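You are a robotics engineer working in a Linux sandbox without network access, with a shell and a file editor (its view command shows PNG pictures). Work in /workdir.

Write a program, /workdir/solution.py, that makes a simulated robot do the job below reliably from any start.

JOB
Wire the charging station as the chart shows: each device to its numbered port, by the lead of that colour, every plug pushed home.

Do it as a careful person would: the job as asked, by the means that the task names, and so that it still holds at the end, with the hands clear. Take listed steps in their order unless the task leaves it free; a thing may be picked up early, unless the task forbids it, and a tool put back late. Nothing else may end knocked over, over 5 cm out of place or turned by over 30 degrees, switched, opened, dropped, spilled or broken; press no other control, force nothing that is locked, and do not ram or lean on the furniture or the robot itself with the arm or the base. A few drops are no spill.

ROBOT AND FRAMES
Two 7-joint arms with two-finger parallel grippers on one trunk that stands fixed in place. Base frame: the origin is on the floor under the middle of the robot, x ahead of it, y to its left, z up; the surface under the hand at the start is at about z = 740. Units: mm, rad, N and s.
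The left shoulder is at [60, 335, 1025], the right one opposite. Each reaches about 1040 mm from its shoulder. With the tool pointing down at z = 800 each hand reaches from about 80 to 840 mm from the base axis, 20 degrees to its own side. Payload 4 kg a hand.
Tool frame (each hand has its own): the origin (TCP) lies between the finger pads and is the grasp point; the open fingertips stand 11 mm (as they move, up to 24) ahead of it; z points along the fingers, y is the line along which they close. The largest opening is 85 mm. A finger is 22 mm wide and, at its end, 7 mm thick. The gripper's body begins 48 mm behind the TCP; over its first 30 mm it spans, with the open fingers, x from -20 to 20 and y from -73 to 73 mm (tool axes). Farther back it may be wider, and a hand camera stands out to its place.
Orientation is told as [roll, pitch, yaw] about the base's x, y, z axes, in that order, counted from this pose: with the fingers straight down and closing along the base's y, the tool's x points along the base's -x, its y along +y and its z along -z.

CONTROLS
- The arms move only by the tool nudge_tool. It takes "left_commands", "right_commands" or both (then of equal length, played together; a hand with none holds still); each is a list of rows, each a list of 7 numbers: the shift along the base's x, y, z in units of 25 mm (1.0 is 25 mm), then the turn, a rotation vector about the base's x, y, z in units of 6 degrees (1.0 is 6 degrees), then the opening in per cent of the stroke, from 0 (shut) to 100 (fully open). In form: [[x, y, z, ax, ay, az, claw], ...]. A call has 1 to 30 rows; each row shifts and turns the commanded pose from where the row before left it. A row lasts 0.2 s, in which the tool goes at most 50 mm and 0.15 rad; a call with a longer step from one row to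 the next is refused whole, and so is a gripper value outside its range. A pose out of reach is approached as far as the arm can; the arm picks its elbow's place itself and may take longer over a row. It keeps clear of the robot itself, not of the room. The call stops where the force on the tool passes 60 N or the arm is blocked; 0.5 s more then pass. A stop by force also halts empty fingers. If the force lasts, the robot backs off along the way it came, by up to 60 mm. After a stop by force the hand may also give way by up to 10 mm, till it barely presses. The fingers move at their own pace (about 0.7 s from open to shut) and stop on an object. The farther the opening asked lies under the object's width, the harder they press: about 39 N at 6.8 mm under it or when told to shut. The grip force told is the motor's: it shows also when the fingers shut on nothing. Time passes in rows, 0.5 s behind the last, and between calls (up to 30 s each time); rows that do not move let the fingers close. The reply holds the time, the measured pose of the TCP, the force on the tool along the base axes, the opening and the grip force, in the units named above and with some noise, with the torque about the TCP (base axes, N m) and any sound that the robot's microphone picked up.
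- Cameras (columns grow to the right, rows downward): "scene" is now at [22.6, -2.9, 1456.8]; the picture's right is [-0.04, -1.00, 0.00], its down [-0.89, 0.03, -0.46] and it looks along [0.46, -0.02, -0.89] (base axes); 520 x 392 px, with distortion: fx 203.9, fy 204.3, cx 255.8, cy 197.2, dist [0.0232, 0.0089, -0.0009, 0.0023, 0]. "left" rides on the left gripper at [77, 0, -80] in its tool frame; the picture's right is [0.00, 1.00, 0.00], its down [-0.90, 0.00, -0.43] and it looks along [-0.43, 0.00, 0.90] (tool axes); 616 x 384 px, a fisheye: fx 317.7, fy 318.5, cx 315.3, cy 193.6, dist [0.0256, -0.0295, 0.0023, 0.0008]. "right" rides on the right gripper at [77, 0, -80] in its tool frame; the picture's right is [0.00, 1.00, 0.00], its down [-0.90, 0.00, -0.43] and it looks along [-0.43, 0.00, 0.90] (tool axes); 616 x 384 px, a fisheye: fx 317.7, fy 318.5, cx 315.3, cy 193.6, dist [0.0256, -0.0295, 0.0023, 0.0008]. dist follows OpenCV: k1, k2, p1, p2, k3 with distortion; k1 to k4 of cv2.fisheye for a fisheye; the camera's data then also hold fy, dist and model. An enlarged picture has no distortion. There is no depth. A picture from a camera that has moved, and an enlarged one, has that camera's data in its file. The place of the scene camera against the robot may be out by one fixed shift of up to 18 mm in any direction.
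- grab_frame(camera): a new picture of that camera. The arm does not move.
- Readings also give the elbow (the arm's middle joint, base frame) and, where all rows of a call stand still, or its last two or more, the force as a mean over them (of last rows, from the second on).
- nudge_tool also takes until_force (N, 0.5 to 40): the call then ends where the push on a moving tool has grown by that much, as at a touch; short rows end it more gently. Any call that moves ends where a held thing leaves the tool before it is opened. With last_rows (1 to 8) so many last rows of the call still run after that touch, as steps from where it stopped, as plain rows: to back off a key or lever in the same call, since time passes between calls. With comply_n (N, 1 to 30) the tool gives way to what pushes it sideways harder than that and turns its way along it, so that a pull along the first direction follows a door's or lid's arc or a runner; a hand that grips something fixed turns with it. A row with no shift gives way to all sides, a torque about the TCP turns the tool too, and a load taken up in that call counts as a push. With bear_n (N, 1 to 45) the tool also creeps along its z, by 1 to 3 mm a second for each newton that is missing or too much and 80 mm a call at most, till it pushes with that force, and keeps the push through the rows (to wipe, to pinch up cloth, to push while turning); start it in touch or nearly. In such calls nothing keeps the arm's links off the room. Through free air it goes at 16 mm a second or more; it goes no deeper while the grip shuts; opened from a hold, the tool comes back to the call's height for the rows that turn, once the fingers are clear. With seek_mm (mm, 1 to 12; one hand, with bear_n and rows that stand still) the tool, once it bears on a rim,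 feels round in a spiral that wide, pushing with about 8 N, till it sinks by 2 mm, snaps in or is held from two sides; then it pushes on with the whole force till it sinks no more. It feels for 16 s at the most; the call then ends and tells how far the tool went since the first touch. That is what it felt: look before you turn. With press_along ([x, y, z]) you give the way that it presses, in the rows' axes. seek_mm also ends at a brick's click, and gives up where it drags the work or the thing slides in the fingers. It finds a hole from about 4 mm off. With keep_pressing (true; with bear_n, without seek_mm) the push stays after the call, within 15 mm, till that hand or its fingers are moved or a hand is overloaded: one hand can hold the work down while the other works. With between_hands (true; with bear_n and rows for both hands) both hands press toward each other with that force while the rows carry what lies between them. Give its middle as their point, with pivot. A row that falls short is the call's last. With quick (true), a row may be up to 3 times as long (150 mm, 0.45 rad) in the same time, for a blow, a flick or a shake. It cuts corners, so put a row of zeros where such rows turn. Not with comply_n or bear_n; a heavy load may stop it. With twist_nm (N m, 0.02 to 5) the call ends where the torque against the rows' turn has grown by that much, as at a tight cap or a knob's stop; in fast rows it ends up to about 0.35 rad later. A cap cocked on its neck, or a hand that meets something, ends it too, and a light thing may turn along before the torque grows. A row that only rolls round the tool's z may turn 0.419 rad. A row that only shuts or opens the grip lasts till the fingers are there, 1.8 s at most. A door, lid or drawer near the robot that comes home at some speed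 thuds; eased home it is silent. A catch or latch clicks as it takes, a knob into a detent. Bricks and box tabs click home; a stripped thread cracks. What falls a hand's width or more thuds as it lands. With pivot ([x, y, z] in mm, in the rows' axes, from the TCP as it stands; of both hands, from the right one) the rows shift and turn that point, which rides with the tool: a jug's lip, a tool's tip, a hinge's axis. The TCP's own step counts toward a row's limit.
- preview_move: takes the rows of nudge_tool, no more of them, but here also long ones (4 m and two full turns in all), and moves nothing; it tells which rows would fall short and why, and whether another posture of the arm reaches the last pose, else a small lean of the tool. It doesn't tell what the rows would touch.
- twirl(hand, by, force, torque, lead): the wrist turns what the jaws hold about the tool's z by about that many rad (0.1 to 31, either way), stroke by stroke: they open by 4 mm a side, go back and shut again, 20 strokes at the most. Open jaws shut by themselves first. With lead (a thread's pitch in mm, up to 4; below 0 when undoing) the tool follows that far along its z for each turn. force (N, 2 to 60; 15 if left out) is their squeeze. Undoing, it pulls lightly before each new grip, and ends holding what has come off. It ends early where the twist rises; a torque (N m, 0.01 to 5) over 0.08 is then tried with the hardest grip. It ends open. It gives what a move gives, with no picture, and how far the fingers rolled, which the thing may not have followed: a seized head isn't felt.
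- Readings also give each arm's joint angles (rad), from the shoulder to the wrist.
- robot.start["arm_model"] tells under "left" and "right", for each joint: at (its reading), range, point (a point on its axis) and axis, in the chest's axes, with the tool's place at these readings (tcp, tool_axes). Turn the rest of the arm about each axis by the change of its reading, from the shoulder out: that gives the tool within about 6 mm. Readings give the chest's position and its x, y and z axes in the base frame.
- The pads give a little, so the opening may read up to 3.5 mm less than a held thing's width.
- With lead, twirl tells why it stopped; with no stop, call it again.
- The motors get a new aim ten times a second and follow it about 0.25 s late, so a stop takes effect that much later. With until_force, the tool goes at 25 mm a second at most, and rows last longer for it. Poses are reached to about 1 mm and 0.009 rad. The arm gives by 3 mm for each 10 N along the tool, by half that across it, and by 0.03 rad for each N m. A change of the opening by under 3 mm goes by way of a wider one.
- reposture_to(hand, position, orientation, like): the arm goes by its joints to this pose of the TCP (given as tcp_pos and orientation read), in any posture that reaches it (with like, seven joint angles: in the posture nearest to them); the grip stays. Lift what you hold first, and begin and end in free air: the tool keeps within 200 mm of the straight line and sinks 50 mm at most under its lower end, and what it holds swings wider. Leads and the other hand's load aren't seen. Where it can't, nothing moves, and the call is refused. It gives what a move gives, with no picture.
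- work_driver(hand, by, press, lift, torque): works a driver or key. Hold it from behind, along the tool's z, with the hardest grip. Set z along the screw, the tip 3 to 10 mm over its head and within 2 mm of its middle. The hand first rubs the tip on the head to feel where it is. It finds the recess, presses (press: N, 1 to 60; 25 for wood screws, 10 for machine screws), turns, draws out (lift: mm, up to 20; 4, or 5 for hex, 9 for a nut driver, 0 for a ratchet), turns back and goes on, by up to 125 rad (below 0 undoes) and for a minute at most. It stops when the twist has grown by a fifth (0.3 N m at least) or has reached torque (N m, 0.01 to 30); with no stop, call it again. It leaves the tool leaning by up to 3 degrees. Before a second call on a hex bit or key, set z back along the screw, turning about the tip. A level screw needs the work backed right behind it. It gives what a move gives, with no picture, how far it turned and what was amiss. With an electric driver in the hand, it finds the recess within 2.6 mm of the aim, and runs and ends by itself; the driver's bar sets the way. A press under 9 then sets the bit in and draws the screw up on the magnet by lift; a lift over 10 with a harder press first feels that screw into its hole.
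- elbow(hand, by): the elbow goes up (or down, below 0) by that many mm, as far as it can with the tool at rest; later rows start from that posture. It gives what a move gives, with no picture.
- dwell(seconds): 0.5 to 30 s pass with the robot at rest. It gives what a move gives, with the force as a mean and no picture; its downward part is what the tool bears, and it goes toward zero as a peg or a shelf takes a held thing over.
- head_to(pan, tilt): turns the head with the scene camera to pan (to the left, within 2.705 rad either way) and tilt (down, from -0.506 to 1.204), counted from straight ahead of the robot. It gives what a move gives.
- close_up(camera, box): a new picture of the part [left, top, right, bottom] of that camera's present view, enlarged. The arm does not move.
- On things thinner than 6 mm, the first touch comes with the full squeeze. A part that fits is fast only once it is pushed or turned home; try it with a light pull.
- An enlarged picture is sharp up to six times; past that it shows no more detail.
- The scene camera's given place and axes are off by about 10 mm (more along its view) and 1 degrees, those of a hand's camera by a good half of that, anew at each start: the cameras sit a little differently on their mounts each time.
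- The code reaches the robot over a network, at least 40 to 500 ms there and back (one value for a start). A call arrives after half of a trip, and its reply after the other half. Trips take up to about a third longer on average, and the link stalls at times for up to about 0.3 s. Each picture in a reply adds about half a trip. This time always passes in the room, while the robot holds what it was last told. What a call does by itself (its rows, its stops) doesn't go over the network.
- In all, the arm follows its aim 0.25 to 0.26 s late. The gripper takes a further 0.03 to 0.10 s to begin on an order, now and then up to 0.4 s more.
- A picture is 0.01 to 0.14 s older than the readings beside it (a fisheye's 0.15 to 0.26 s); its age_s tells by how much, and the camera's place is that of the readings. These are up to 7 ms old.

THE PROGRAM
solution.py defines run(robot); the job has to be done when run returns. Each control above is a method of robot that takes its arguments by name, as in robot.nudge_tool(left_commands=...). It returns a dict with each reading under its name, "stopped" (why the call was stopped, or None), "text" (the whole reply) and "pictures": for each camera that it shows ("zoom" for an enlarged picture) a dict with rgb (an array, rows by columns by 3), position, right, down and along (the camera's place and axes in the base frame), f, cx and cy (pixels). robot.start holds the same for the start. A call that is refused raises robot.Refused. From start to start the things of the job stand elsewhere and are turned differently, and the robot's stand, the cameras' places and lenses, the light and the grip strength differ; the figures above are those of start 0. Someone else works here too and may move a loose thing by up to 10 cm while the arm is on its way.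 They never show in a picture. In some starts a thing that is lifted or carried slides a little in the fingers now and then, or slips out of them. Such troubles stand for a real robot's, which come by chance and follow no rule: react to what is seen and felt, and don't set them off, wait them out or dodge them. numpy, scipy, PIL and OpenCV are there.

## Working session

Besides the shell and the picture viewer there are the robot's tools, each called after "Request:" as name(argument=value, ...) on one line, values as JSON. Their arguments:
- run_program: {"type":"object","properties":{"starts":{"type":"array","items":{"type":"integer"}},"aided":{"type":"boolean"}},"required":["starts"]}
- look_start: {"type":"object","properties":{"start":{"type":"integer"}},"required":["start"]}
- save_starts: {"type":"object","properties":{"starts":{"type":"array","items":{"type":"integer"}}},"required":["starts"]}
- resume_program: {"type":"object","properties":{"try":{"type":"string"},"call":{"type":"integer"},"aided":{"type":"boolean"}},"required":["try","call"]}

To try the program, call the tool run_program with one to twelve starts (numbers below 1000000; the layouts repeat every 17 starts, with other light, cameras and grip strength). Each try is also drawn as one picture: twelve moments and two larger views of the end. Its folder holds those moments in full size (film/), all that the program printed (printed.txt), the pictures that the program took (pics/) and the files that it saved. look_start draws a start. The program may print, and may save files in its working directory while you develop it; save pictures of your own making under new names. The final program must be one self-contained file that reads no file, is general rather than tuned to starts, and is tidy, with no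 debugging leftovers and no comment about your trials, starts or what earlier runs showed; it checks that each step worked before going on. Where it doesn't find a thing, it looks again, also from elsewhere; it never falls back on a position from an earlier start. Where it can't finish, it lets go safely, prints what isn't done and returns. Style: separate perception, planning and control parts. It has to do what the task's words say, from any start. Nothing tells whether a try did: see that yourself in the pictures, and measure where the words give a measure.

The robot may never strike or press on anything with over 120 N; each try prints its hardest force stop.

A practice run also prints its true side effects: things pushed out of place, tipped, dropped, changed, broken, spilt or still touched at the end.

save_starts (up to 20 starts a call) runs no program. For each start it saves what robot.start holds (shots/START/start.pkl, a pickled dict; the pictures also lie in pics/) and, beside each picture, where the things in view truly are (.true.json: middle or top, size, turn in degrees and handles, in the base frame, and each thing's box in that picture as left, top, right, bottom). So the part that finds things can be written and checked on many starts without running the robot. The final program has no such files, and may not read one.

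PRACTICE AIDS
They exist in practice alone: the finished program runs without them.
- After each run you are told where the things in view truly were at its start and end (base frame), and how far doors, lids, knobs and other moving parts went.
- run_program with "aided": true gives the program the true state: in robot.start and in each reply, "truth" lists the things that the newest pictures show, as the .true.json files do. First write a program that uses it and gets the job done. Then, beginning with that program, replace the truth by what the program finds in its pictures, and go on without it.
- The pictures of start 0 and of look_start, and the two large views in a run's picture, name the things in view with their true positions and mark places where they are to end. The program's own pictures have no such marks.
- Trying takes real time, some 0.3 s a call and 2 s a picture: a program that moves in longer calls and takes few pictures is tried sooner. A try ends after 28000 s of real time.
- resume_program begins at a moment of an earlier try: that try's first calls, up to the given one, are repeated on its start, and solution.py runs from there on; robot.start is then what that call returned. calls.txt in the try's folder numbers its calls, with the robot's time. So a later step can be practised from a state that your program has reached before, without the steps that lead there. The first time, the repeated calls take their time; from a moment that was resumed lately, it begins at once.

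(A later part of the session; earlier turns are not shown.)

```bash
cd /workdir; cat dev/p00_head.py dev/p10_camera.py dev/p20_ports.py
```

```text
"""Wires the charging station as its chart shows.

Perception turns pictures into ports, plugs and cables; planning picks the next
move so that no lead is laid over a loose plug; control carries the moves out
and checks each one by sight, sound and feel.  Units: mm, rad, N.
"""
from dataclasses import dataclass, field
from itertools import combinations

import cv2
import numpy as np
from scipy import ndimage
from scipy.optimize import least_squares, linear_sum_assignment, minimize
from scipy.sparse import csgraph
from scipy.spatial import cKDTree
from scipy.spatial.transform import Rotation

# ----------------------------------------------------------------------------
# The robot and the shapes of the things
# ----------------------------------------------------------------------------

HANDS = ("left", "right")
SIDE = {"left": 1.0, "right": -1.0}
SHOULDER = {"left": np.array([60.0, 335.0]), "right": np.array([60.0, -335.0])}
TOOL_DOWN = np.diag([-1.0, 1.0, -1.0])
CAMERA_IN_TOOL = np.array([77.0, 0.0, -80.0])
CAMERA_AXES_IN_TOOL = np.array([[0.0, -0.9026, -0.4305], [1.0, 0.0, 0.0], [0.0, -0.4305, 0.9026]])
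FINGER_REACH = 23.9
FINGER_WIDTH = 22.0
FINGER_THICKNESS = 7.0
STROKE = 85.0
WRIST_MIDDLE = np.radians(90)
PARK_POSITION, PARK_YAW = np.array([320.0, 540.0, 990.0]), 0.6
PARK_JOINTS = [-1.7, 0.6, -1.6, 1.9, 0.6, 1.3, 2.5]
UP = np.array([0.0, 0.0, 1.0])

TABLE_Z = 740.0
COLOURS = ("red", "yellow", "green", "blue")
BODY_LENGTH, BODY_WIDTH, BODY_HEIGHT = 24.0, 12.0, 8.0
BODY_ROUNDING = 0.65
NOSE_LENGTH = 7.0
CABLE_WIDTH = 4.0
LEAD_LENGTH = 400.0
PORT_SIZE = (9.0, 3.4)
PORT_RISE = 28.0
CHARGER_PORTS = 4
CHARGER_PITCH = 36.0
CHARGER_SIZE = (75.0, 150.0, 50.0)
CHART_BEHIND = 175.0
STATION_HALF_WIDTH = 290.0

# The part of the table that is watched, and the part on which plugs are laid, from the ports' faces.
WORK_DEPTH, WORK_HALF_WIDTH = (-400.0, -8.0), 430.0
SPOT_DEPTH = (-250.0, -66.0)


def heading(yaw):
    return np.array([np.cos(yaw), np.sin(yaw), 0.0])


def across(yaw):
    return np.array([-np.sin(yaw), np.cos(yaw), 0.0])


def wrap(angle):
    return (angle + np.pi) % (2 * np.pi) - np.pi


def unit(vector):
    return vector / max(np.linalg.norm(vector), 1e-9)


def tool_axes(roll, pitch, yaw):
    return Rotation.from_euler("xyz", [roll, pitch, yaw]).as_matrix() @ TOOL_DOWN


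# ----------------------------------------------------------------------------
# Perception: cameras and flat maps
# ----------------------------------------------------------------------------

class View:
    """A picture and its camera.  `mount` corrects the camera's given pose: a
    rotation vector and a shift, both in the camera's own axes."""

    def __init__(self, picture, mount=np.zeros(6)):
        self.picture = picture
        self.rgb = picture.get("rgb")
        given = np.column_stack([picture["right"], picture["down"], picture["along"]])
        self.axes = given @ Rotation.from_rotvec(mount[:3]).as_matrix()
        self.origin = np.asarray(picture["position"], float) + given @ mount[3:]
        self.focal = np.array([picture["f"], picture.get("fy", picture["f"])])
        self.centre = np.array([picture["cx"], picture["cy"]])

    def remounted(self, mount):
        return View(self.picture, mount)

    def project(self, points):
        local = (np.asarray(points, float) - self.origin) @ self.axes
        flat = local[..., :2] / np.maximum(local[..., 2:], 1e-3)
        radius = np.maximum(np.linalg.norm(flat, axis=-1, keepdims=True), 1e-9)
        k = self.picture.get("dist")
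        if self.picture.get("model") == "fisheye":
            angle = np.arctan(radius)
            flat = flat / radius * angle * np.polyval([k[3], k[2], k[1], k[0], 1], angle ** 2)
        elif k is not None:
            flat = flat * (1 + k[0] * radius ** 2 + k[1] * radius ** 4)
        return flat * self.focal + self.centre

    def hit(self, pixels, point, normal):
        """Where the rays through pixels of an enlarged picture meet a plane."""
        flat = (np.asarray(pixels, float) - self.centre) / self.focal
        rays = np.concatenate([flat, np.ones_like(flat[..., :1])], axis=-1) @ self.axes.T
        depth = (np.asarray(point) - self.origin) @ normal / (rays @ normal)
        return self.origin + rays * np.asarray(depth)[..., None]

    def sample(self, points):
        """The colours at a 2-d array of points, and which of them are in the picture."""
        pixels = self.project(points).astype(np.float32)
        height, width = self.rgb.shape[:2]
        inside = np.all((pixels >= 0) & (pixels <= [width - 1, height - 1]), axis=-1)
        colours = cv2.remap(self.rgb.astype(np.float32), pixels[..., 0], pixels[..., 1],
                            cv2.INTER_LINEAR, borderMode=cv2.BORDER_REPLICATE)
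        return colours, inside


class Grid:
    """A rectangular raster in a plane: rows run along `down`, columns along `right`."""

    def __init__(self, middle, down, right, size, per_mm):
        self.middle, self.down, self.right = np.asarray(middle, float), down, right
        self.per_mm = per_mm
        self.shape = tuple(2 * int(round(s * per_mm / 2)) + 1 for s in size)
        self.half = (np.array(self.shape) - 1) / 2

    def point(self, row, column):
        row = (np.asarray(row)[..., None] - self.half[0]) / self.per_mm
        column = (np.asarray(column)[..., None] - self.half[1]) / self.per_mm
        return self.middle + row * self.down + column * self.right

    def points(self):
        return self.point(*np.indices(self.shape))

    def cell(self, points):
        offset = (np.asarray(points) - self.middle) * self.per_mm
        return offset @ self.down + self.half[0], offset @ self.right + self.half[1]

    def read(self, image, points, outside=0.0):
        return ndimage.map_coordinates(image, self.cell(points), output=float, order=1, cval=outside)


def plan_grid(middle, yaw, size, per_mm):
    """A level grid seen from above, its top edge towards `yaw`."""
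    return Grid(middle, -heading(yaw), -across(yaw), size, per_mm)


def log_brightness(rgb):
    return np.log(rgb.mean(axis=-1) + 8.0).astype(np.float32)


def peaks(score, apart, floor, most):
    """The best local maxima as (row, column, score), to a fraction of a cell."""
    rows, columns = np.nonzero((score == ndimage.maximum_filter(score, apart)) & (score > floor))
    found = []
    for row, column in sorted(zip(rows, columns), key=lambda cell: -score[cell]):
        if 0 < row < score.shape[0] - 1 and 0 < column < score.shape[1] - 1 and len(found) < most:
            found.append((row + vertex(*score[row - 1:row + 2, column]),
                          column + vertex(*score[row, column - 1:column + 2]), score[row, column]))
    return found


def vertex(before, at, after):
    return float(np.clip(0.5 * (before - after) / min(before - 2 * at + after, -1e-9), -0.5, 0.5))


# ----------------------------------------------------------------------------
# Perception: ports and the hand cameras' mounts
# ----------------------------------------------------------------------------

FACE_PER_MM = 5.0


def find_slots(view, middle, yaw, size, most):
    """Dark slots in a brighter frame on the upright face through `middle`, best
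    first, as (point on the face, contrast)."""
    grid = Grid(middle, -UP, -across(yaw), size, FACE_PER_MM)
    colours, inside = view.sample(grid.points())
    light = log_brightness(colours)
    width, height = (s * FACE_PER_MM for s in PORT_SIZE)

    def mean(columns, rows):
        return cv2.blur(light, (int(columns) | 1, int(rows) | 1))

    def either_side(image, step, axis):
        return np.roll(image, int(step), axis), np.roll(image, -int(step), axis)

    third = mean(width / 4, height / 2)
    slot = np.max([third, *either_side(third, width / 4, 1)], axis=0)
    above = ndimage.maximum_filter(mean(width * 0.7, 3), (5, 1))
    beside = ndimage.maximum_filter(mean(3, height / 2), (1, 7))
    frame = np.min([*either_side(above, height / 2 + 3, 0), *either_side(beside, width / 2 + 3, 1)], axis=0)
    usable = ndimage.minimum_filter(inside, (int(height) + 14, int(width) + 14), mode="constant")
    score = cv2.GaussianBlur(frame - slot, (0, 0), 1.5) * usable
    slope_down, slope_right = np.gradient(cv2.GaussianBlur(colours.mean(axis=-1), (0, 0), 1.0))

    found = []
    for row, column, contrast in peaks(score, (int(height * 2), int(width * 1.5)), 0.12, most):
        for _ in range(2):
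            r, c, dr, dc = int(round(row)), int(round(column)), int(height / 4), int(width / 3)
            row = between_edges(slope_down[:, max(c - dc, 0):c + dc + 1].mean(axis=1), row, height, 5)
            column = between_edges(slope_right[max(r - dr, 0):r + dr + 1].mean(axis=0), column, width, 7)
        found.append((grid.point(row, column), float(contrast)))
    return found


def between_edges(slope, middle, width, slack):
    """The middle of a dark band, from the steepest fall and rise near its borders."""
    edges = []
    for sign in (-1, 1):
        first = int(np.clip(round(middle + sign * width / 2) - slack, 1, len(slope) - 2 * slack - 2))
        best = first + int(np.argmax(sign * slope[first:first + 2 * slack + 1]))
        edges.append(best + vertex(*(sign * slope[best - 1:best + 2])))
    return float(np.mean(edges))


def find_charger_ports(view, middle, yaw, slack):
    """Pixels of the charger's evenly spaced ports, from left to right, or None."""
    size = (2 * slack + 12, CHARGER_PITCH * CHARGER_PORTS + 2 * slack)
    slots = sorted(find_slots(view, middle, yaw, size, 12), key=lambda slot: -slot[0] @ across(yaw))
    best, best_score = None, 0.0
    for group in combinations(slots, CHARGER_PORTS):
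        points = np.array([slot[0] for slot in group])
        steps = np.diff(points, axis=0)
        step = steps.mean(axis=0)
        even = np.abs(steps - step).max() < 1.5
        level = abs(step[2]) < 4.0 and abs(np.linalg.norm(step) / CHARGER_PITCH - 1) < 0.2
        score = sum(slot[1] for slot in group)
        if even and level and score > best_score:
            best, best_score = points, score
    return None if best is None else view.project(best)


def port_row(middle, yaw, pitch):
    places = (CHARGER_PORTS - 1) / 2 - np.arange(CHARGER_PORTS)
    return middle + pitch * places[:, None] * across(yaw)


def fit_charger(sightings, middle, yaw):
    """Fits the row of ports and the camera's mount to (view, pixels) pairs.
    Returns the row's middle, its yaw, the mount and the worst miss in mm."""
    def misses(x):
        ports = port_row(x[:3], x[3], x[4])
        errors = []
        for view, pixels in sightings:
            view = view.remounted(x[5:])
            mm_per_pixel = np.linalg.norm(x[:3] - view.origin) / view.focal[0]
            errors.append((view.project(ports) - pixels).ravel() * mm_per_pixel)
        return np.concatenate(errors)

    def cost(x):
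        priors = [(x[2] - TABLE_Z - PORT_RISE) / 0.1, (x[3] - yaw) / 0.2, (x[4] - CHARGER_PITCH) / 0.1, *(x[5:8] / 0.02), *(x[8:] / 8.0)]
        return np.concatenate([misses(x) / 0.1, priors])

    start = np.concatenate([middle, [yaw, CHARGER_PITCH], np.zeros(6)])
    x = least_squares(cost, start, x_scale=[1, 1, 1, 0.01, 0.1, 0.01, 0.01, 0.01, 1, 1, 1]).x
    return x[:3], x[3], x[5:], float(np.abs(misses(x)).max())


def triangulate(views, points):
    """The point nearest to the rays from each view through its point, and the worst miss."""
    rejections = [np.eye(3) - np.outer(ray, ray) for ray in (unit(p - v.origin) for v, p in zip(views, points))]
    point = np.linalg.solve(sum(rejections), sum(m @ v.origin for m, v in zip(rejections, views)))
    return point, max(np.linalg.norm(m @ (point - v.origin)) for m, v in zip(rejections, views))




def fit_mount(view, pixels, points):
    """The small correction of a camera's pose with which known points fall on their pixels."""
    def cost(mount):
        misses = (view.remounted(mount).project(points) - pixels).ravel() / 0.3
        return np.concatenate([misses, mount[:3] / 0.015, mount[3:] / 10.0])

    return least_squares(cost, np.zeros(6), x_scale=[0.01, 0.01, 0.01, 1, 1, 1]).x


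def face_colour(view, port, yaw):
    """The colour of a device's face beside its port, against the table's grey."""
    points = port + np.array([[left * across(yaw) + up * UP for left in (-13, -10, 10, 13)] for up in (-2, 0, 2)])
    return np.median(view.sample(points)[0].reshape(-1, 3), axis=0) / table_grey(view.rgb)
```

```bash
cd /workdir; cat dev/p30_leads.py dev/p40_chart.py dev/p50_held.py
```

```text
# ----------------------------------------------------------------------------
# Perception: plugs and cables on the table
# ----------------------------------------------------------------------------

TINTS = {"red": (0.68, -0.32, -0.36), "yellow": (0.40, 0.15, -0.55),
         "green": (-0.24, 0.36, -0.12), "blue": (-0.39, -0.12, 0.51)}


def tint_maps(balanced, shade):
    """For each lead's colour, how fully (0 to 1) each pixel has it.  The table's
    grey is 1 in `balanced`; shadow is made up for down to the level `shade`."""
    level = balanced.mean(axis=-1, keepdims=True)
    chroma = (balanced - level) / np.maximum(level, shade)
    tints = np.array([TINTS[colour] for colour in COLOURS])
    lengths = np.linalg.norm(tints, axis=1)
    along = chroma @ (tints / lengths[:, None]).T
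    alike = along.max(axis=-1) > 0.85 * np.linalg.norm(chroma, axis=-1)
    nearest = along.argmax(axis=-1)
    return {colour: np.clip(along[..., k] / (0.9 * lengths[k]), 0, 1) * (alike & (nearest == k))
            for k, colour in enumerate(COLOURS)}


def disc(diameter):
    size = int(round(diameter)) | 1
    return cv2.getStructuringElement(cv2.MORPH_ELLIPSE, (size, size))


def patch(along, aside, step=1.0):
    """Points that fill a rectangle, given by its two ranges, in a thing's own axes."""
    ranges = [np.linspace(a, b, max(int(round((b - a) / step)), 1) + 1) for a, b in (along, aside)]
    return np.stack(np.meshgrid(*ranges), axis=-1).reshape(-1, 2)


def place(points, centre, yaw):
    return centre + points[:, :1] * heading(yaw) + points[:, 1:] * across(yaw)


@dataclass
class Plug:
    colour: str
    centre: np.ndarray
    yaw: float
    score: float

    @property
    def tail(self):
        return self.centre - (BODY_LENGTH / 2 + 3) * heading(self.yaw)


class TableMap:
    """The table from above: where each colour lies, and what else stands on it."""

    BODY = patch((-11, 11), (-5, 5))
    RIM = np.vstack([patch((-11, 11), (7, 9)), patch((-11, 11), (-9, -7)), patch((13, 17), (-6, 6)),
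                     patch((-16, -13), (4, 7)), patch((-16, -13), (-7, -4))])
    TAIL = patch((-20, -13), (-1, 1))

    def __init__(self, grid, views, shade=0.7):
        self.grid = grid
        points = grid.points()
        total, weight = np.zeros(points.shape), np.zeros(grid.shape)
        for view in views:
            colours, inside = view.sample(points)
            share = cv2.distanceTransform(np.pad(inside, 1).astype(np.uint8), cv2.DIST_L2, 3)[1:-1, 1:-1] ** 4
            total += colours / table_grey(colours[inside]) * share[..., None]
            weight += share
        self.seen = weight > 0
        self.colours = np.where(self.seen[..., None], total / np.maximum(weight, 1e-9)[..., None], 1.0)
        self.tints = tint_maps(self.colours, shade)
        for colour, tint in self.tints.items():
            bulky = cv2.morphologyEx((tint > 0.4).astype(np.uint8), cv2.MORPH_OPEN, disc(30 * grid.per_mm))
            self.tints[colour] = tint * (cv2.dilate(bulky, disc(40 * grid.per_mm)) == 0)

    def points_of(self, colour):
        return self.grid.point(*np.nonzero(self.tints[colour] > 0.4))

    def clutter(self):
        """Points that are neither bare table nor part of a lead."""
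        smooth = cv2.GaussianBlur(self.colours, (0, 0), 2.0 * self.grid.per_mm)
        level = smooth.mean(axis=-1)
        odd = (level < 0.55) | (level > 1.35) | (np.ptp(smooth, axis=-1) > 0.22) | ~self.seen
        leads = cv2.dilate((sum(self.tints.values()) > 0.4).astype(np.uint8), disc(16 * self.grid.per_mm))
        return self.grid.point(*np.nonzero(odd & (leads == 0)))[::3]

    def plugs(self, colour):
        """The plugs of a colour, best first.  Other leads may lie across them."""
        own = self.tints[colour]
        others = sum(self.tints.values()) - own
        filled = cv2.GaussianBlur(own, (0, 0), 4.0 * self.grid.per_mm)

        def fit(pose):
            centre = np.array([pose[0], pose[1], self.grid.middle[2]])
            body, rim, tail = (place(part, centre, pose[2]) for part in (self.BODY, self.RIM, self.TAIL))
            read = self.grid.read
            return (read(own, body).mean() + 0.4 * read(others, body).mean() - read(own, rim).mean()
                    + 0.15 * (read(own, tail).mean() - 1))

        found = []
        for row, column, _ in peaks(filled, int(13 * self.grid.per_mm), 0.5, 8):
            seed = self.grid.point(row, column)
            poses = [(*(seed + shift * heading(yaw))[:2], yaw)
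                     for yaw in np.arange(0, 2 * np.pi, np.pi / 12) for shift in (-5, 0, 5)]
            poses.sort(key=fit, reverse=True)
            turned = next(pose for pose in poses if np.cos(pose[2] - poses[0][2]) < 0)
            pose = max((climb(fit, start, (1.5, 1.5, 0.1)) for start in (poses[0], turned)), key=fit)
            found.append(Plug(colour, np.array([pose[0], pose[1], TABLE_Z + BODY_HEIGHT / 2]),
                              wrap(pose[2]), fit(pose)))
        kept = []
        for plug in sorted(found, key=lambda plug: -plug.score):
            if plug.score > 0.55 and all(np.linalg.norm(plug.centre - other.centre) > 10 for other in kept):
                kept.append(plug)
        return kept


def table_grey(colours):
    """The colour of the table: the commonest of the brighter greys."""
    colours = colours.reshape(-1, 3)[::7]
    level = colours.mean(axis=1)
    return np.median(colours[level > 0.7 * np.percentile(level, 70)], axis=0)


def climb(score, start, steps):
    simplex = np.vstack([start, np.array(start) + np.diag(steps)])
    return minimize(lambda x: -score(x), start, method="Nelder-Mead",
                    options={"initial_simplex": simplex, "xatol": 0.01, "fatol": 1e-4}).x


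class Cable:
    """The points of one colour, with the ways along them.  A way may jump the
    gap where another lead lies across."""

    def __init__(self, points):
        cells = np.unique(np.round(points / 2), axis=0) * 2
        cells[:, 2] = TABLE_Z + CABLE_WIDTH / 2
        self.points = cells
        self.tree = cKDTree(cells)
        self.steps = self.tree.sparse_distance_matrix(self.tree, 22.0, output_type="coo_matrix")
        self.steps.data = self.steps.data * np.where(self.steps.data > 5.0, 4.0, 1.0)

    def line(self, start, end=None):
        """The cable's middle line from one point to another, or as far as it
        goes, with a point every 4 mm."""
        cost, before = csgraph.dijkstra(self.steps, indices=self.tree.query(start)[1], return_predecessors=True)
        last = None if end is None else self.tree.query(end)[1]
        if last is None or np.isinf(cost[last]):
            last = np.argmax(np.where(np.isinf(cost), -1, cost))
        chain = [last]
        while before[chain[-1]] >= 0:
            chain.append(before[chain[-1]])
        line = np.array([self.points[near].mean(axis=0)
                         for near in self.tree.query_ball_point(self.points[chain[::-1]], 5.0)])
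        return ndimage.gaussian_filter1d(resample(line, 4.0), 1.0, axis=0, mode="nearest")


def resample(line, step):
    run = np.concatenate([[0], np.cumsum(np.linalg.norm(np.diff(line, axis=0), axis=1))])
    at = np.arange(0, run[-1] + 1e-6, step)
    return np.column_stack([np.interp(at, run, line[:, k]) for k in range(3)])

# ----------------------------------------------------------------------------
# Perception: the charger from afar, and the chart
# ----------------------------------------------------------------------------

def charger_candidates(view):
    """Where a white box of the charger's size stands, best first, as (middle of its ports, yaw)."""
    depth, width, height = CHARGER_SIZE
    found = []
    for yaw in np.arange(-0.45, 0.46, 0.15):
        grid = plan_grid((600.0, 0.0, TABLE_Z + height), yaw, (560, 1000), 0.4)
        colours, inside = view.sample(grid.points())
        light = ndimage.grey_closing(np.log(colours.min(axis=-1) + 8.0), 5).astype(np.float32)

        def block(rows, columns, down=0.0, right=0.0):
            size = (int(columns * grid.per_mm) | 1, int(rows * grid.per_mm) | 1)
            return np.roll(cv2.blur(light, size), (-int(down * grid.per_mm), -int(right * grid.per_mm)), (0, 1))

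        top = np.min([block(depth - 15, width / 4, 0, side * width / 3) for side in (-1, 0, 1)], axis=0)
        around = np.max([block(depth - 15, 12, 0, width / 2 + 14), block(depth - 15, 12, 0, -width / 2 - 14),
                         block(12, width - 20, -depth / 2 - 12), block(12, width - 20, depth / 2 + 60)], axis=0)
        for row, column, score in peaks((top - around) * inside, 25, 0.03, 3):
            middle = grid.point(row, column) - depth / 2 * heading(yaw)
            found.append((score, np.array([middle[0], middle[1], TABLE_Z + PORT_RISE]), yaw))
    kept = []
    for _, middle, yaw in sorted(found, key=lambda candidate: -candidate[0]):
        if all(np.linalg.norm(middle - other) > 50 for other, _ in kept):
            kept.append((middle, yaw))
    return kept


def row_pose(view, pixels):
    """The middle and the yaw of the charger's ports, from one picture."""
    points = view.hit(pixels, (0, 0, TABLE_Z + PORT_RISE), UP)
    leftward = points[0] - points[-1]
    return points.mean(axis=0), float(np.arctan2(-leftward[0], leftward[1]))


@dataclass
class Wire:
    """One line of the chart: the port's number, the device's place from the left and its colour."""
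    colour: str
    number: int
    place: int
    shade: np.ndarray


def chart_grid(middle, yaw):
    return Grid(middle + CHART_BEHIND * heading(yaw) + 110 * UP, -UP, -across(yaw), (340, 760), 1.0)


def read_chart(view, middle, yaw):
    """The chart's four U-shaped lines as Wires, or None."""
    colours, inside = view.sample(chart_grid(middle, yaw).points())
    level = colours.mean(axis=-1) * inside
    balanced = colours / np.median(colours[level > np.percentile(level, 85)], axis=0)
    ends = []
    for colour, tint in tint_maps(balanced, 0.3).items():
        tips = u_tips((tint > 0.45) & inside, ndimage.maximum_filter(balanced.min(axis=-1), 13) > 0.7)
        if tips is None:
            return None
        ends += [(column, row, colour) for row, column in tips]
    ends.sort()
    runs = [ends[k:k + CHARGER_PORTS] for k in range(len(ends) - CHARGER_PORTS + 1)]
    runs = [run for run in runs if len({end[2] for end in run}) == CHARGER_PORTS]
    if not runs:
        return None
    at_charger = min(runs, key=lambda run: run[-1][0] - run[0][0])
    numbered = [colour for _, _, colour in at_charger]
    wires = []
    for rank, (column, row, colour) in enumerate(end for end in ends if end not in at_charger):
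        icon = balanced[max(row - 26, 0):max(row - 10, 1), max(column - 5, 0):column + 6]
        wires.append(Wire(colour, numbered.index(colour) + 1, rank, np.median(icon.reshape(-1, 3), axis=0)))
    return wires


def u_tips(mask, on_paper):
    """The two upper ends, as (row, column), of the largest U drawn in a mask, or None."""
    labels, _ = ndimage.label(mask, np.ones((3, 3)))
    best, best_size = None, 150
    for label, (rows, columns) in enumerate(ndimage.find_objects(labels), 1):
        shape = labels[rows, columns] == label
        height, width = shape.shape
        arms, count = ndimage.label(shape[:int(height * 0.7)], np.ones((3, 3)))
        hollow = shape.mean() < 0.5 and shape[int(height * 0.7):].any(axis=0).mean() > 0.8
        if count == 2 and hollow and min(height, width) > 20 and shape.sum() > best_size \
                and on_paper[rows, columns][shape].mean() > 0.7:
            cells = [np.argwhere(arms == arm) for arm in (1, 2)]
            best = [(rows.start + int(cell[0, 0]), columns.start + int(cell[:20, 1].mean())) for cell in cells]
            best_size = shape.sum()
    return best


def match_devices(wires, shades):
    """For each wire, which of the real devices (their colours, from left to right) its icon shows."""
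    def looks(shade):
        return np.concatenate([[0.35 * np.log(shade.mean() + 0.03)], shade / (shade.mean() + 0.03)])

    icons = np.array([looks(wire.shade) for wire in wires])
    devices = np.array([looks(shade) for shade in shades])
    unlike = np.linalg.norm((icons - icons.mean(axis=0))[:, None] - (devices - devices.mean(axis=0)), axis=-1)
    out_of_order = np.abs(np.array([wire.place for wire in wires])[:, None] - np.arange(len(shades)))
    return linear_sum_assignment(unlike + 0.1 * out_of_order)[1]

# ----------------------------------------------------------------------------
# Perception: the plug between the fingers
# ----------------------------------------------------------------------------

@dataclass
class Hold:
    """How a plug sits in the hand: its middle ahead of, left of and below the TCP, and its nose-down pitch."""
    ahead: float
    left: float
    below: float
    pitch: float


def hand_axes(hand):
    """Ahead, left and up for a hand at this pose, as columns."""
    return Rotation.from_euler("xyz", hand[3:]).as_matrix()


def edge(profile, near, reach, sign):
    """Where a profile rises (sign 1) or falls (-1) most steeply within reach of an index."""
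    slope = sign * ndimage.gaussian_filter1d(profile, 1.5, order=1)
    first = max(int(near - reach), 1)
    best = first + int(np.argmax(slope[first:min(int(near + reach), len(slope) - 2) + 1]))
    return best + vertex(*slope[best - 1:best + 2])


def measure_hold(view, hand, colour, below, grey):
    """The held plug's pose from its front, rear and side edges, or None if it is not there."""
    ahead, left, up = hand_axes(hand).T
    grid = Grid(hand[:3] - (below - BODY_HEIGHT / 2) * up, ahead, left, (60, 24), 8.0)
    tint = tint_maps(view.sample(grid.points())[0] / grey, 0.12)[colour]
    mm = grid.per_mm
    body = cv2.blur(tint, (int(10 * mm) | 1, int(27 * mm) | 1), borderType=cv2.BORDER_CONSTANT)
    if body.max() < 0.5:
        return None
    row, column = ndimage.center_of_mass(body > 0.95 * body.max())
    sideways = tint[max(int(row - 5 * mm), 0):int(row + 9 * mm)].mean(axis=0)
    column = np.mean([edge(sideways, column - sign * BODY_WIDTH / 2 * mm, 2.5 * mm, sign) for sign in (1, -1)])
    offset = np.abs(np.arange(tint.shape[1]) - column) / mm
    front = edge(tint[:, offset < 3.0].mean(axis=1), row + 15 * mm, 9 * mm, -1)
    rear = edge(tint[:, (offset > 3.2) & (offset < 4.6)].mean(axis=1), row - 15 * mm, 9 * mm, 1)
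    seen = view.project(grid.point(np.array([front, rear]), np.array([column, column])))[:, 1]
    aside = float((grid.point(row, column) - hand[:3]) @ left)
    corner = np.array([BODY_LENGTH, BODY_HEIGHT]) / 2 - BODY_ROUNDING

    def misses(x):
        diagonal = Rotation.from_rotvec(x[1] * left).apply(corner[0] * ahead + corner[1] * up)
        middle = hand[:3] + x[0] * ahead + aside * left - below * up
        return view.project(np.array([middle + diagonal, middle - diagonal]))[:, 1] - seen

    forward, pitch = least_squares(misses, [0.0, 0.0], x_scale=[1.0, 0.05]).x
    return Hold(float(forward), aside, below, float(pitch))
```

```bash
cd /workdir; cat dev/p60_survey.py dev/p65_plan.py dev/p70_arm.py
```

```text
# ----------------------------------------------------------------------------
# Perception: the state of the whole job
# ----------------------------------------------------------------------------

@dataclass(eq=False)
class Port:
    """A port, the colour that belongs in it, and its place from the middle of the charger's ports."""
    name: str
    colour: str
    offset: np.ndarray
    occupied: bool = False
    home: bool = False


@dataclass
class Station:
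    """The row of ports.  Each hand has its own estimate of the middle, which suits its camera."""
    middles: dict
    yaw: float
    ports: list

    @property
    def middle(self):
        return np.mean(list(self.middles.values()), axis=0)

    def point(self, port, hand=None):
        return self.middles.get(hand, self.middle) + port.offset

    def local(self, points):
        """Points as (depth behind the ports' faces, distance to the left)."""
        return (np.asarray(points) - self.middle) @ np.column_stack([heading(self.yaw), across(self.yaw)])

    def on_table(self, points):
        return place(np.atleast_2d(points), np.append(self.middle[:2], TABLE_Z + BODY_HEIGHT / 2), self.yaw)

    def plug_space(self, port, length):
        """Points on a plug that sits in the port, and on its cable."""
        return place(patch((-length, 0), (-BODY_WIDTH / 2, BODY_WIDTH / 2), 3.0), self.point(port), self.yaw)


@dataclass(eq=False)
class End:
    """A loose end of a lead: its plug, if that shows, and the cable's line from there on."""
    colour: str
    plug: Plug
    line: np.ndarray

    @property
    def point(self):
        return self.plug.centre if self.plug else self.line[0]


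class Survey:
    """What the scene camera shows: the occupied ports, the loose ends and all that is in the way."""

    def __init__(self, station, views):
        self.station = station
        near, far = WORK_DEPTH
        middle = station.on_table(((near + far) / 2, 0.0))[0] + 2 * UP
        self.table = TableMap(plan_grid(middle, station.yaw, (far - near, 2 * WORK_HALF_WIDTH), 1.0), views)
        for port in station.ports:
            port.occupied = shows_plug(views, station, port)
            port.home = port.home and port.occupied
        self.lead_points = {colour: self.table.points_of(colour) for colour in COLOURS}
        self.ends = {colour: self.loose_ends(colour) for colour in COLOURS}
        self.clutter = self.table.clutter()
        self.fixtures = np.vstack([station.on_table(patch((-6, 0), (-STATION_HALF_WIDTH, STATION_HALF_WIDTH), 3.0)),
                                   *(station.plug_space(port, 55) for port in station.ports if port.occupied)])

    def ports(self, colour, occupied=None):
        return [port for port in self.station.ports if port.colour == colour and occupied in (None, port.occupied)]

    def loose_ends(self, colour):
        filled = [self.station.point(port) - 25 * heading(self.station.yaw) for port in self.ports(colour, True)]
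        if len(filled) == 2 or len(self.lead_points[colour]) < 100:
            return []
        cable = Cable(self.lead_points[colour])
        plugs = self.table.plugs(colour)[:2 - len(filled)]
        known = [plug.tail for plug in plugs] + filled
        ends = [End(colour, plug, cable.line(plug.tail, *known[:k], *known[k + 1:])) for k, plug in enumerate(plugs)]
        start = known[0] if known else cable.points[len(cable.points) // 2]
        while len(ends) + len(filled) < 2:
            ends.append(End(colour, None, cable.line(start)[::-1]))
            start = ends[-1].point
        return ends


def shows_plug(views, station, port):
    """Whether a plug of the port's colour sits in it."""
    body = place(patch((-22, -8), (-3.5, 3.5)), station.point(port) + 2 * UP, station.yaw)[None]
    shares = [0.0]
    for view in views:
        colours, inside = view.sample(body)
        if inside.all():
            shares.append((tint_maps(colours / table_grey(view.rgb), 0.7)[port.colour] > 0.62).mean())
    return max(shares) > 0.6

# ----------------------------------------------------------------------------
# Planning
# ----------------------------------------------------------------------------

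GRIP_BEHIND = 3.5
BODY_OPENINGS = (24.0, 18.0)
CABLE_OPENING = 14.0
LEASH = 320.0
LOOP_MARGIN = 27.0


@dataclass
class Grip:
    """Where the fingers take a lead.  `yaw` points to the plug's tip; the plug's middle is `reach` away."""
    end: End
    point: np.ndarray
    yaw: float
    opening: float
    reach: float

    @property
    def on_body(self):
        return self.reach <= GRIP_BEHIND


@dataclass
class Move:
    """Takes a lead by a grip to a port, or else to one of some spots, each (the plug's middle, its yaw)."""
    grip: Grip
    port: Port = None
    spots: list = field(default_factory=list)
    for_lead: str = None


def in_frame(points, centre, yaw):
    return (points - centre) @ np.column_stack([heading(yaw), across(yaw)])


def fingers_fit(point, yaw, opening, held_width, own, others):
    """Whether the fingers can come down and close there on nothing but the thing between them."""
    def hit(points, inner):
        along, aside = np.abs(in_frame(points, point, yaw)).T
        return np.sum((along < FINGER_WIDTH / 2 + 1.5) & (aside >= inner)
                      & (aside < opening / 2 + FINGER_THICKNESS + 1.5))

    return hit(own, held_width / 2 + 2.5) + hit(others, 0.0) < 3


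def knuckles_clear(station, point, yaw):
    """Whether the wider parts of the hand keep off the devices."""
    return station.local(place(patch((-16, 16), (-45, 45), 100), point, yaw))[:, 0].max() < -4


def body_grip(station, end, own, others):
    point = end.plug.centre - GRIP_BEHIND * heading(end.plug.yaw)
    for opening in BODY_OPENINGS:
        if fingers_fit(point, end.plug.yaw, opening, BODY_WIDTH, own, others) \
                and knuckles_clear(station, point, end.plug.yaw):
            return Grip(end, point, end.plug.yaw, opening, GRIP_BEHIND)
    return None


def cable_grips(station, end, own, others):
    """Clear places to pinch the cable, from the plug on, some way apart."""
    index = 5 if end.plug else 9
    while index < min(len(end.line) - 3, 65):
        forward = end.line[index - 2] - end.line[index + 2]
        point, yaw = end.line[index], np.arctan2(forward[1], forward[0])
        if fingers_fit(point, yaw, CABLE_OPENING + 4, CABLE_WIDTH + 3, own, others) \
                and knuckles_clear(station, point, yaw) and station.local(point)[0] > SPOT_DEPTH[0] - 50:
            yield Grip(end, point, yaw, CABLE_OPENING, 4.0 * index + (BODY_LENGTH / 2 + 3 if end.plug else 0))
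            index += 6
        index += 1


def loop_outline(station, ports):
    """How a lead will lie between its two ports, in the station's own axes."""
    first, last = (station.local(station.point(port))[1] for port in ports)
    t = np.linspace(0, 1, 40)[:, None]
    for bulge in np.arange(50.0, LEAD_LENGTH, 5.0):
        corners = np.array([[0, first], [-bulge, first], [-bulge, last], [0, last]]) - [BODY_LENGTH, 0]
        curve = sum(weight * (1 - t) ** (3 - k) * t ** k * corners[k] for k, weight in enumerate((1, 3, 3, 1)))
        if np.linalg.norm(np.diff(curve, axis=0), axis=1).sum() >= LEAD_LENGTH:
            break
    return np.vstack([[0, first], curve, [0, last]]).astype(np.float32)


def outside(outline, points):
    """How far points lie outside an outline; below zero inside it."""
    return np.array([-cv2.pointPolygonTest(outline, (float(u), float(v)), True) for u, v in np.atleast_2d(points)])


class Planner:
    """Proposes moves, best first.  Before a lead is wired, loose plugs are taken
    from where its loop will lie; a plug that cannot be gripped is drawn clear by its cable."""

    def __init__(self, station):
        self.station = station
        self.loops = {colour: loop_outline(station, [port for port in station.ports if port.colour == colour])
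                      for colour in COLOURS}
        self.clearings = dict.fromkeys(COLOURS, 0)
        self.setbacks = []
        self.survey = None

    def note(self, move, worked):
        if move.for_lead:
            self.clearings[move.for_lead] += 1
        if not worked:
            self.setbacks.append(move.grip)

    def failures(self, grip):
        return sum(other.end.colour == grip.end.colour and np.linalg.norm(other.point - grip.point) < 10
                   for other in self.setbacks)

    def moves(self, survey):
        self.survey = survey
        for colour in sorted((colour for colour in COLOURS if survey.ends[colour]), key=self.effort):
            yield from self.clearing_moves(colour)
            yield from self.wiring_moves(colour)
            yield from self.freeing_moves(colour)

    def effort(self, colour):
        ends, ports = self.survey.ends[colour], self.survey.ports(colour, False)
        now = sorted(self.station.local(end.point)[1] for end in ends)
        wanted = sorted(self.station.local(self.station.point(port))[1] for port in ports)
        buried = sum(self.plug_grip(end) is None for end in ends)
        setbacks = sum(grip.end.colour == colour for grip in self.setbacks)
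        return (len(self.in_the_way(colour)) + np.abs(np.subtract(now, wanted)).mean() / 140 + 0.8 * buried
                + 2 * max(setbacks - 3, 0) - 10 * (len(ends) == 1))

    def in_the_way(self, colour):
        return [end for other in COLOURS if other != colour for end in self.survey.ends[other]
                if outside(self.loops[colour], self.station.local(end.point))[0] < LOOP_MARGIN]

    def surroundings(self, colour):
        points = self.survey.lead_points
        return points[colour], np.vstack([self.survey.fixtures, *(points[c] for c in COLOURS if c != colour)])

    def plug_grip(self, end):
        grip = end.plug and body_grip(self.station, end, *self.surroundings(end.colour))
        return grip if grip and self.failures(grip) < 2 else None

    def grips(self, end):
        own, others = self.surroundings(end.colour)
        pinches = cable_grips(self.station, end, own, np.vstack([others, self.survey.clutter]))
        usable = [self.plug_grip(end), *(grip for grip in pinches if not self.failures(grip))]
        return [grip for grip in usable if grip][:3]

    def clearing_moves(self, colour):
        if self.clearings[colour] >= 5:
            return []
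        moves = [Move(grip, spots=self.free_spots(end, end.point, colour), for_lead=colour)
                 for end in self.in_the_way(colour) for grip in self.grips(end)]
        return sorted((move for move in moves if move.spots),
                      key=lambda move: 5 * move.grip.reach + np.linalg.norm(move.spots[0][0] - move.grip.point))

    def wiring_moves(self, colour):
        ends, ports = self.survey.ends[colour], self.survey.ports(colour, False)

        def cost(move):
            mates = [end for end in ends if end is not move.grip.end]
            if not mates:
                return 0.0
            here, mate = move.grip.point, mates[0].point
            port, other = (self.station.point(p) for p in sorted(ports, key=lambda p: p is not move.port))
            crossed = (here - mate) @ across(self.station.yaw) * ((port - other) @ across(self.station.yaw)) < 0
            return (np.linalg.norm(port - here) + 3 * max(np.linalg.norm(port - mate) - LEASH + 60, 0)
                    + 100 * crossed + 150 * self.failures(move.grip))

        grips = [grip for grip in map(self.plug_grip, ends) if grip]
        return sorted((Move(grip, port) for grip in grips for port in ports), key=cost)

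    def freeing_moves(self, colour):
        """Moves that lay a plug where it is easy to take, nearer to its port."""
        ports = [self.station.point(port) for port in self.survey.ports(colour, False)]
        for end in self.survey.ends[colour]:
            port = min(ports, key=lambda point: np.linalg.norm(point - end.point))
            for grip in self.grips(end):
                wanted = port if grip.on_body else 0.7 * end.point + 0.3 * port
                yield Move(grip, spots=self.free_spots(end, wanted - 90 * heading(self.station.yaw)))

    def free_spots(self, end, wanted, making_way_for=None):
        """Clear spots for an end's plug as (middle, yaw), those near `wanted` first."""
        survey, station = self.survey, self.station
        local = patch(SPOT_DEPTH, (-WORK_HALF_WIDTH + 40, WORK_HALF_WIDTH - 40), 8.0)
        spots = station.on_table(local)
        loose = [other for ends in survey.ends.values() for other in ends if other is not end]
        mates = [other.point for other in loose if other.colour == end.colour]
        anchor = (mates + [station.point(port) for port in survey.ports(end.colour, True)])[0]
        things = np.vstack([self.surroundings(end.colour)[1], survey.clutter, end.line[len(end.line) * 3 // 5:], anchor])
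        room = cKDTree(things[:, :2]).query(spots[:, :2])[0]
        stretch = np.linalg.norm(spots - anchor, axis=1)
        cost = np.linalg.norm((spots - wanted)[:, :2], axis=1) + 5 * np.maximum(38 - room, 0)
        cost += 3 * np.maximum(stretch - LEASH + 80, 0)
        usable = (room > 25) & ((stretch < LEASH) | bool(mates)) & (np.linalg.norm(spots - end.point, axis=1) > 20)
        if making_way_for:
            usable &= outside(self.loops[making_way_for], local) > LOOP_MARGIN + 14
        for colour in COLOURS:
            if colour != end.colour and survey.ends[colour]:
                cost += 40 * (outside(self.loops[colour], local) < LOOP_MARGIN)
        bend = end.line[len(end.line) // 2]
        for other in loose:
            cost += 60 * (distance_to_segments(other.point, bend, spots) < 24)

        chosen = []
        for index in np.argsort(cost):
            if usable[index] and all(np.linalg.norm(spots[index] - spot) > 45 for spot, _ in chosen):
                away = in_frame(spots[index], bend, station.yaw)
                chosen.append((spots[index], station.yaw + np.clip(np.arctan2(away[1], max(away[0], 100)), -0.5, 0.5)))
                if len(chosen) == 6:
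                    break
        return chosen


def distance_to_segments(point, start, ends):
    ways = (ends - start)[:, :2]
    share = np.clip(ways @ (point - start)[:2] / np.maximum((ways ** 2).sum(axis=1), 1e-9), 0, 1)
    return np.linalg.norm(share[:, None] * ways - (point - start)[:2], axis=1)

# ----------------------------------------------------------------------------
# Control: the robot and its arms
# ----------------------------------------------------------------------------

class Trouble(Exception):
    """A step did not work; the program looks again and plans anew."""


def pose(position, yaw=0.0, pitch=0.0, roll=0.0):
    return np.array([*position, roll, pitch, yaw], float)


def shifted(base, shift):
    return base + np.array([*shift, 0.0, 0.0, 0.0])


class Rig:
    """The robot with its latest readings."""

    def __init__(self, robot):
        self.robot = robot
        self.readings = dict(robot.start)
        self.sounds = []
        self.arms = {name: Arm(self, name) for name in HANDS}
        self.scene_mount = np.zeros(6)
        self.head = self.scene = None

    def call(self, control, **arguments):
        try:
            reply = getattr(self.robot, control)(**arguments)
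        except self.robot.Refused as refusal:
            raise Trouble(f"{control} was refused: {refusal}") from refusal
        self.readings.update(reply)
        self.sounds += [line for line in reply["text"].splitlines() if line.startswith("heard")]
        return reply

    def heard(self, sound):
        return any(sound in line for line in self.sounds)

    def enlarge(self, camera, whole, points, mount):
        """A close-up of the part of the view `whole` that holds the points."""
        pixels = whole.project(points)
        size = np.array(whole.picture["rgb"].shape[1::-1])
        low = np.clip(pixels.min(axis=0), 0, size - 40)
        high = np.clip(pixels.max(axis=0), low + 40, size)
        reply = self.call("close_up", camera=camera, box=[int(round(edge)) for edge in (*low, *high)])
        return View(reply["pictures"]["zoom"], mount)

    def turn_head(self, pan, tilt):
        if self.head != (pan, tilt):
            self.call("head_to", pan=pan, tilt=tilt)
            self.call("dwell", seconds=0.5)
            self.head, self.scene = (pan, tilt), self.call("grab_frame", camera="scene")["pictures"]["scene"]

    def scene_close_up(self, points):
        return self.enlarge("scene", View(self.scene, self.scene_mount), points, self.scene_mount)


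class Arm:
    """One arm.  Poses are [x, y, z, roll, pitch, yaw]; the yaw is not wrapped,
    so that the wrist turns the way on which it has room."""

    def __init__(self, rig, name):
        self.rig, self.name, self.side = rig, name, SIDE[name]
        self.mount = np.zeros(6)
        self.aim = pose((0, 0, 0), self.side * WRIST_MIDDLE)
        self.aim = self.measured
        self.claw = self.width / STROKE * 100

    def reading(self, key):
        return np.array(self.rig.readings[f"{self.name}_{key}"], float)

    @property
    def measured(self):
        now = np.concatenate([self.reading("tcp_pos"), self.reading("orientation")])
        now[5] = self.aim[5] + wrap(now[5] - self.aim[5])
        return now

    @property
    def width(self):
        return float(self.reading("grip_width"))

    def wrist_yaw(self, yaw):
        return self.side * WRIST_MIDDLE + wrap(yaw - self.side * WRIST_MIDDLE)

    def rows(self, waypoints, step, turn):
        rows, start = [], self.aim
        for goal in waypoints:
            count = int(np.ceil(max(np.linalg.norm(goal[:3] - start[:3]) / step,
                                    np.linalg.norm(goal[3:] - start[3:]) / turn, 1)))
            way = np.linspace(start, goal, count + 1)
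            for before, after in zip(way, way[1:]):
                rotation = Rotation.from_matrix(tool_axes(*after[3:]) @ tool_axes(*before[3:]).T)
                rows.append([*((after[:3] - before[:3]) / 25), *(np.degrees(rotation.as_rotvec()) / 6),
                             np.clip(self.claw, 0, 100)])
            start = goal
        return [[float(value) for value in row] for row in rows]

    def move(self, *waypoints, step=40.0, settle=0, **options):
        """Goes through the waypoints; returns why it was stopped, or None."""
        rows = self.rows([*waypoints, *[waypoints[-1]] * settle], step, 0.13)
        for first in range(0, len(rows), 30):
            reply = self.rig.call("nudge_tool", **{f"{self.name}_commands": rows[first:first + 30]}, **options)
            if reply["stopped"] or "out of reach" in reply["text"]:
                self.aim = self.measured
                return reply["stopped"] or "out of reach"
        self.aim = waypoints[-1]
        return None

    def go(self, *waypoints, **options):
        """A move that has to arrive."""
        stopped = self.move(*waypoints, **options)
        if stopped:
            raise Trouble(f"the {self.name} arm did not arrive: {stopped}")

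    def set_opening(self, millimetres):
        self.claw = millimetres / STROKE * 100
        self.move(self.aim, settle=2)

    def reaches(self, *waypoints):
        rows = self.rows(waypoints, 200.0, 0.8)
        return "every row is in reach" in self.rig.call("preview_move", **{f"{self.name}_commands": rows})["text"]

    def park(self):
        """Takes the arm out of the scene camera's view, in a posture from which it reaches the most."""
        goal = pose(PARK_POSITION * [1, self.side, 1], self.side * PARK_YAW)
        if self.move(goal) or np.abs(self.reading("joint angles") - PARK_JOINTS).max() > 0.8:
            self.rig.call("reposture_to", hand=self.name, position=goal[:3].tolist(), orientation=goal[3:].tolist(),
                          like=PARK_JOINTS)
            self.aim = goal
            self.aim = self.measured

    def camera(self):
        """The hand camera's whole view from where the arm stands, without a picture."""
        now = self.measured
        axes = tool_axes(*now[3:])
        right, down, along = (axes @ CAMERA_AXES_IN_TOOL).T
        picture = dict(self.rig.robot.start["pictures"][self.name], position=now[:3] + axes @ CAMERA_IN_TOOL,
                       right=right, down=down, along=along)
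        return View(picture, self.mount)

    def look(self, points):
        return self.rig.enlarge(self.name, self.camera(), points, self.mount)
```

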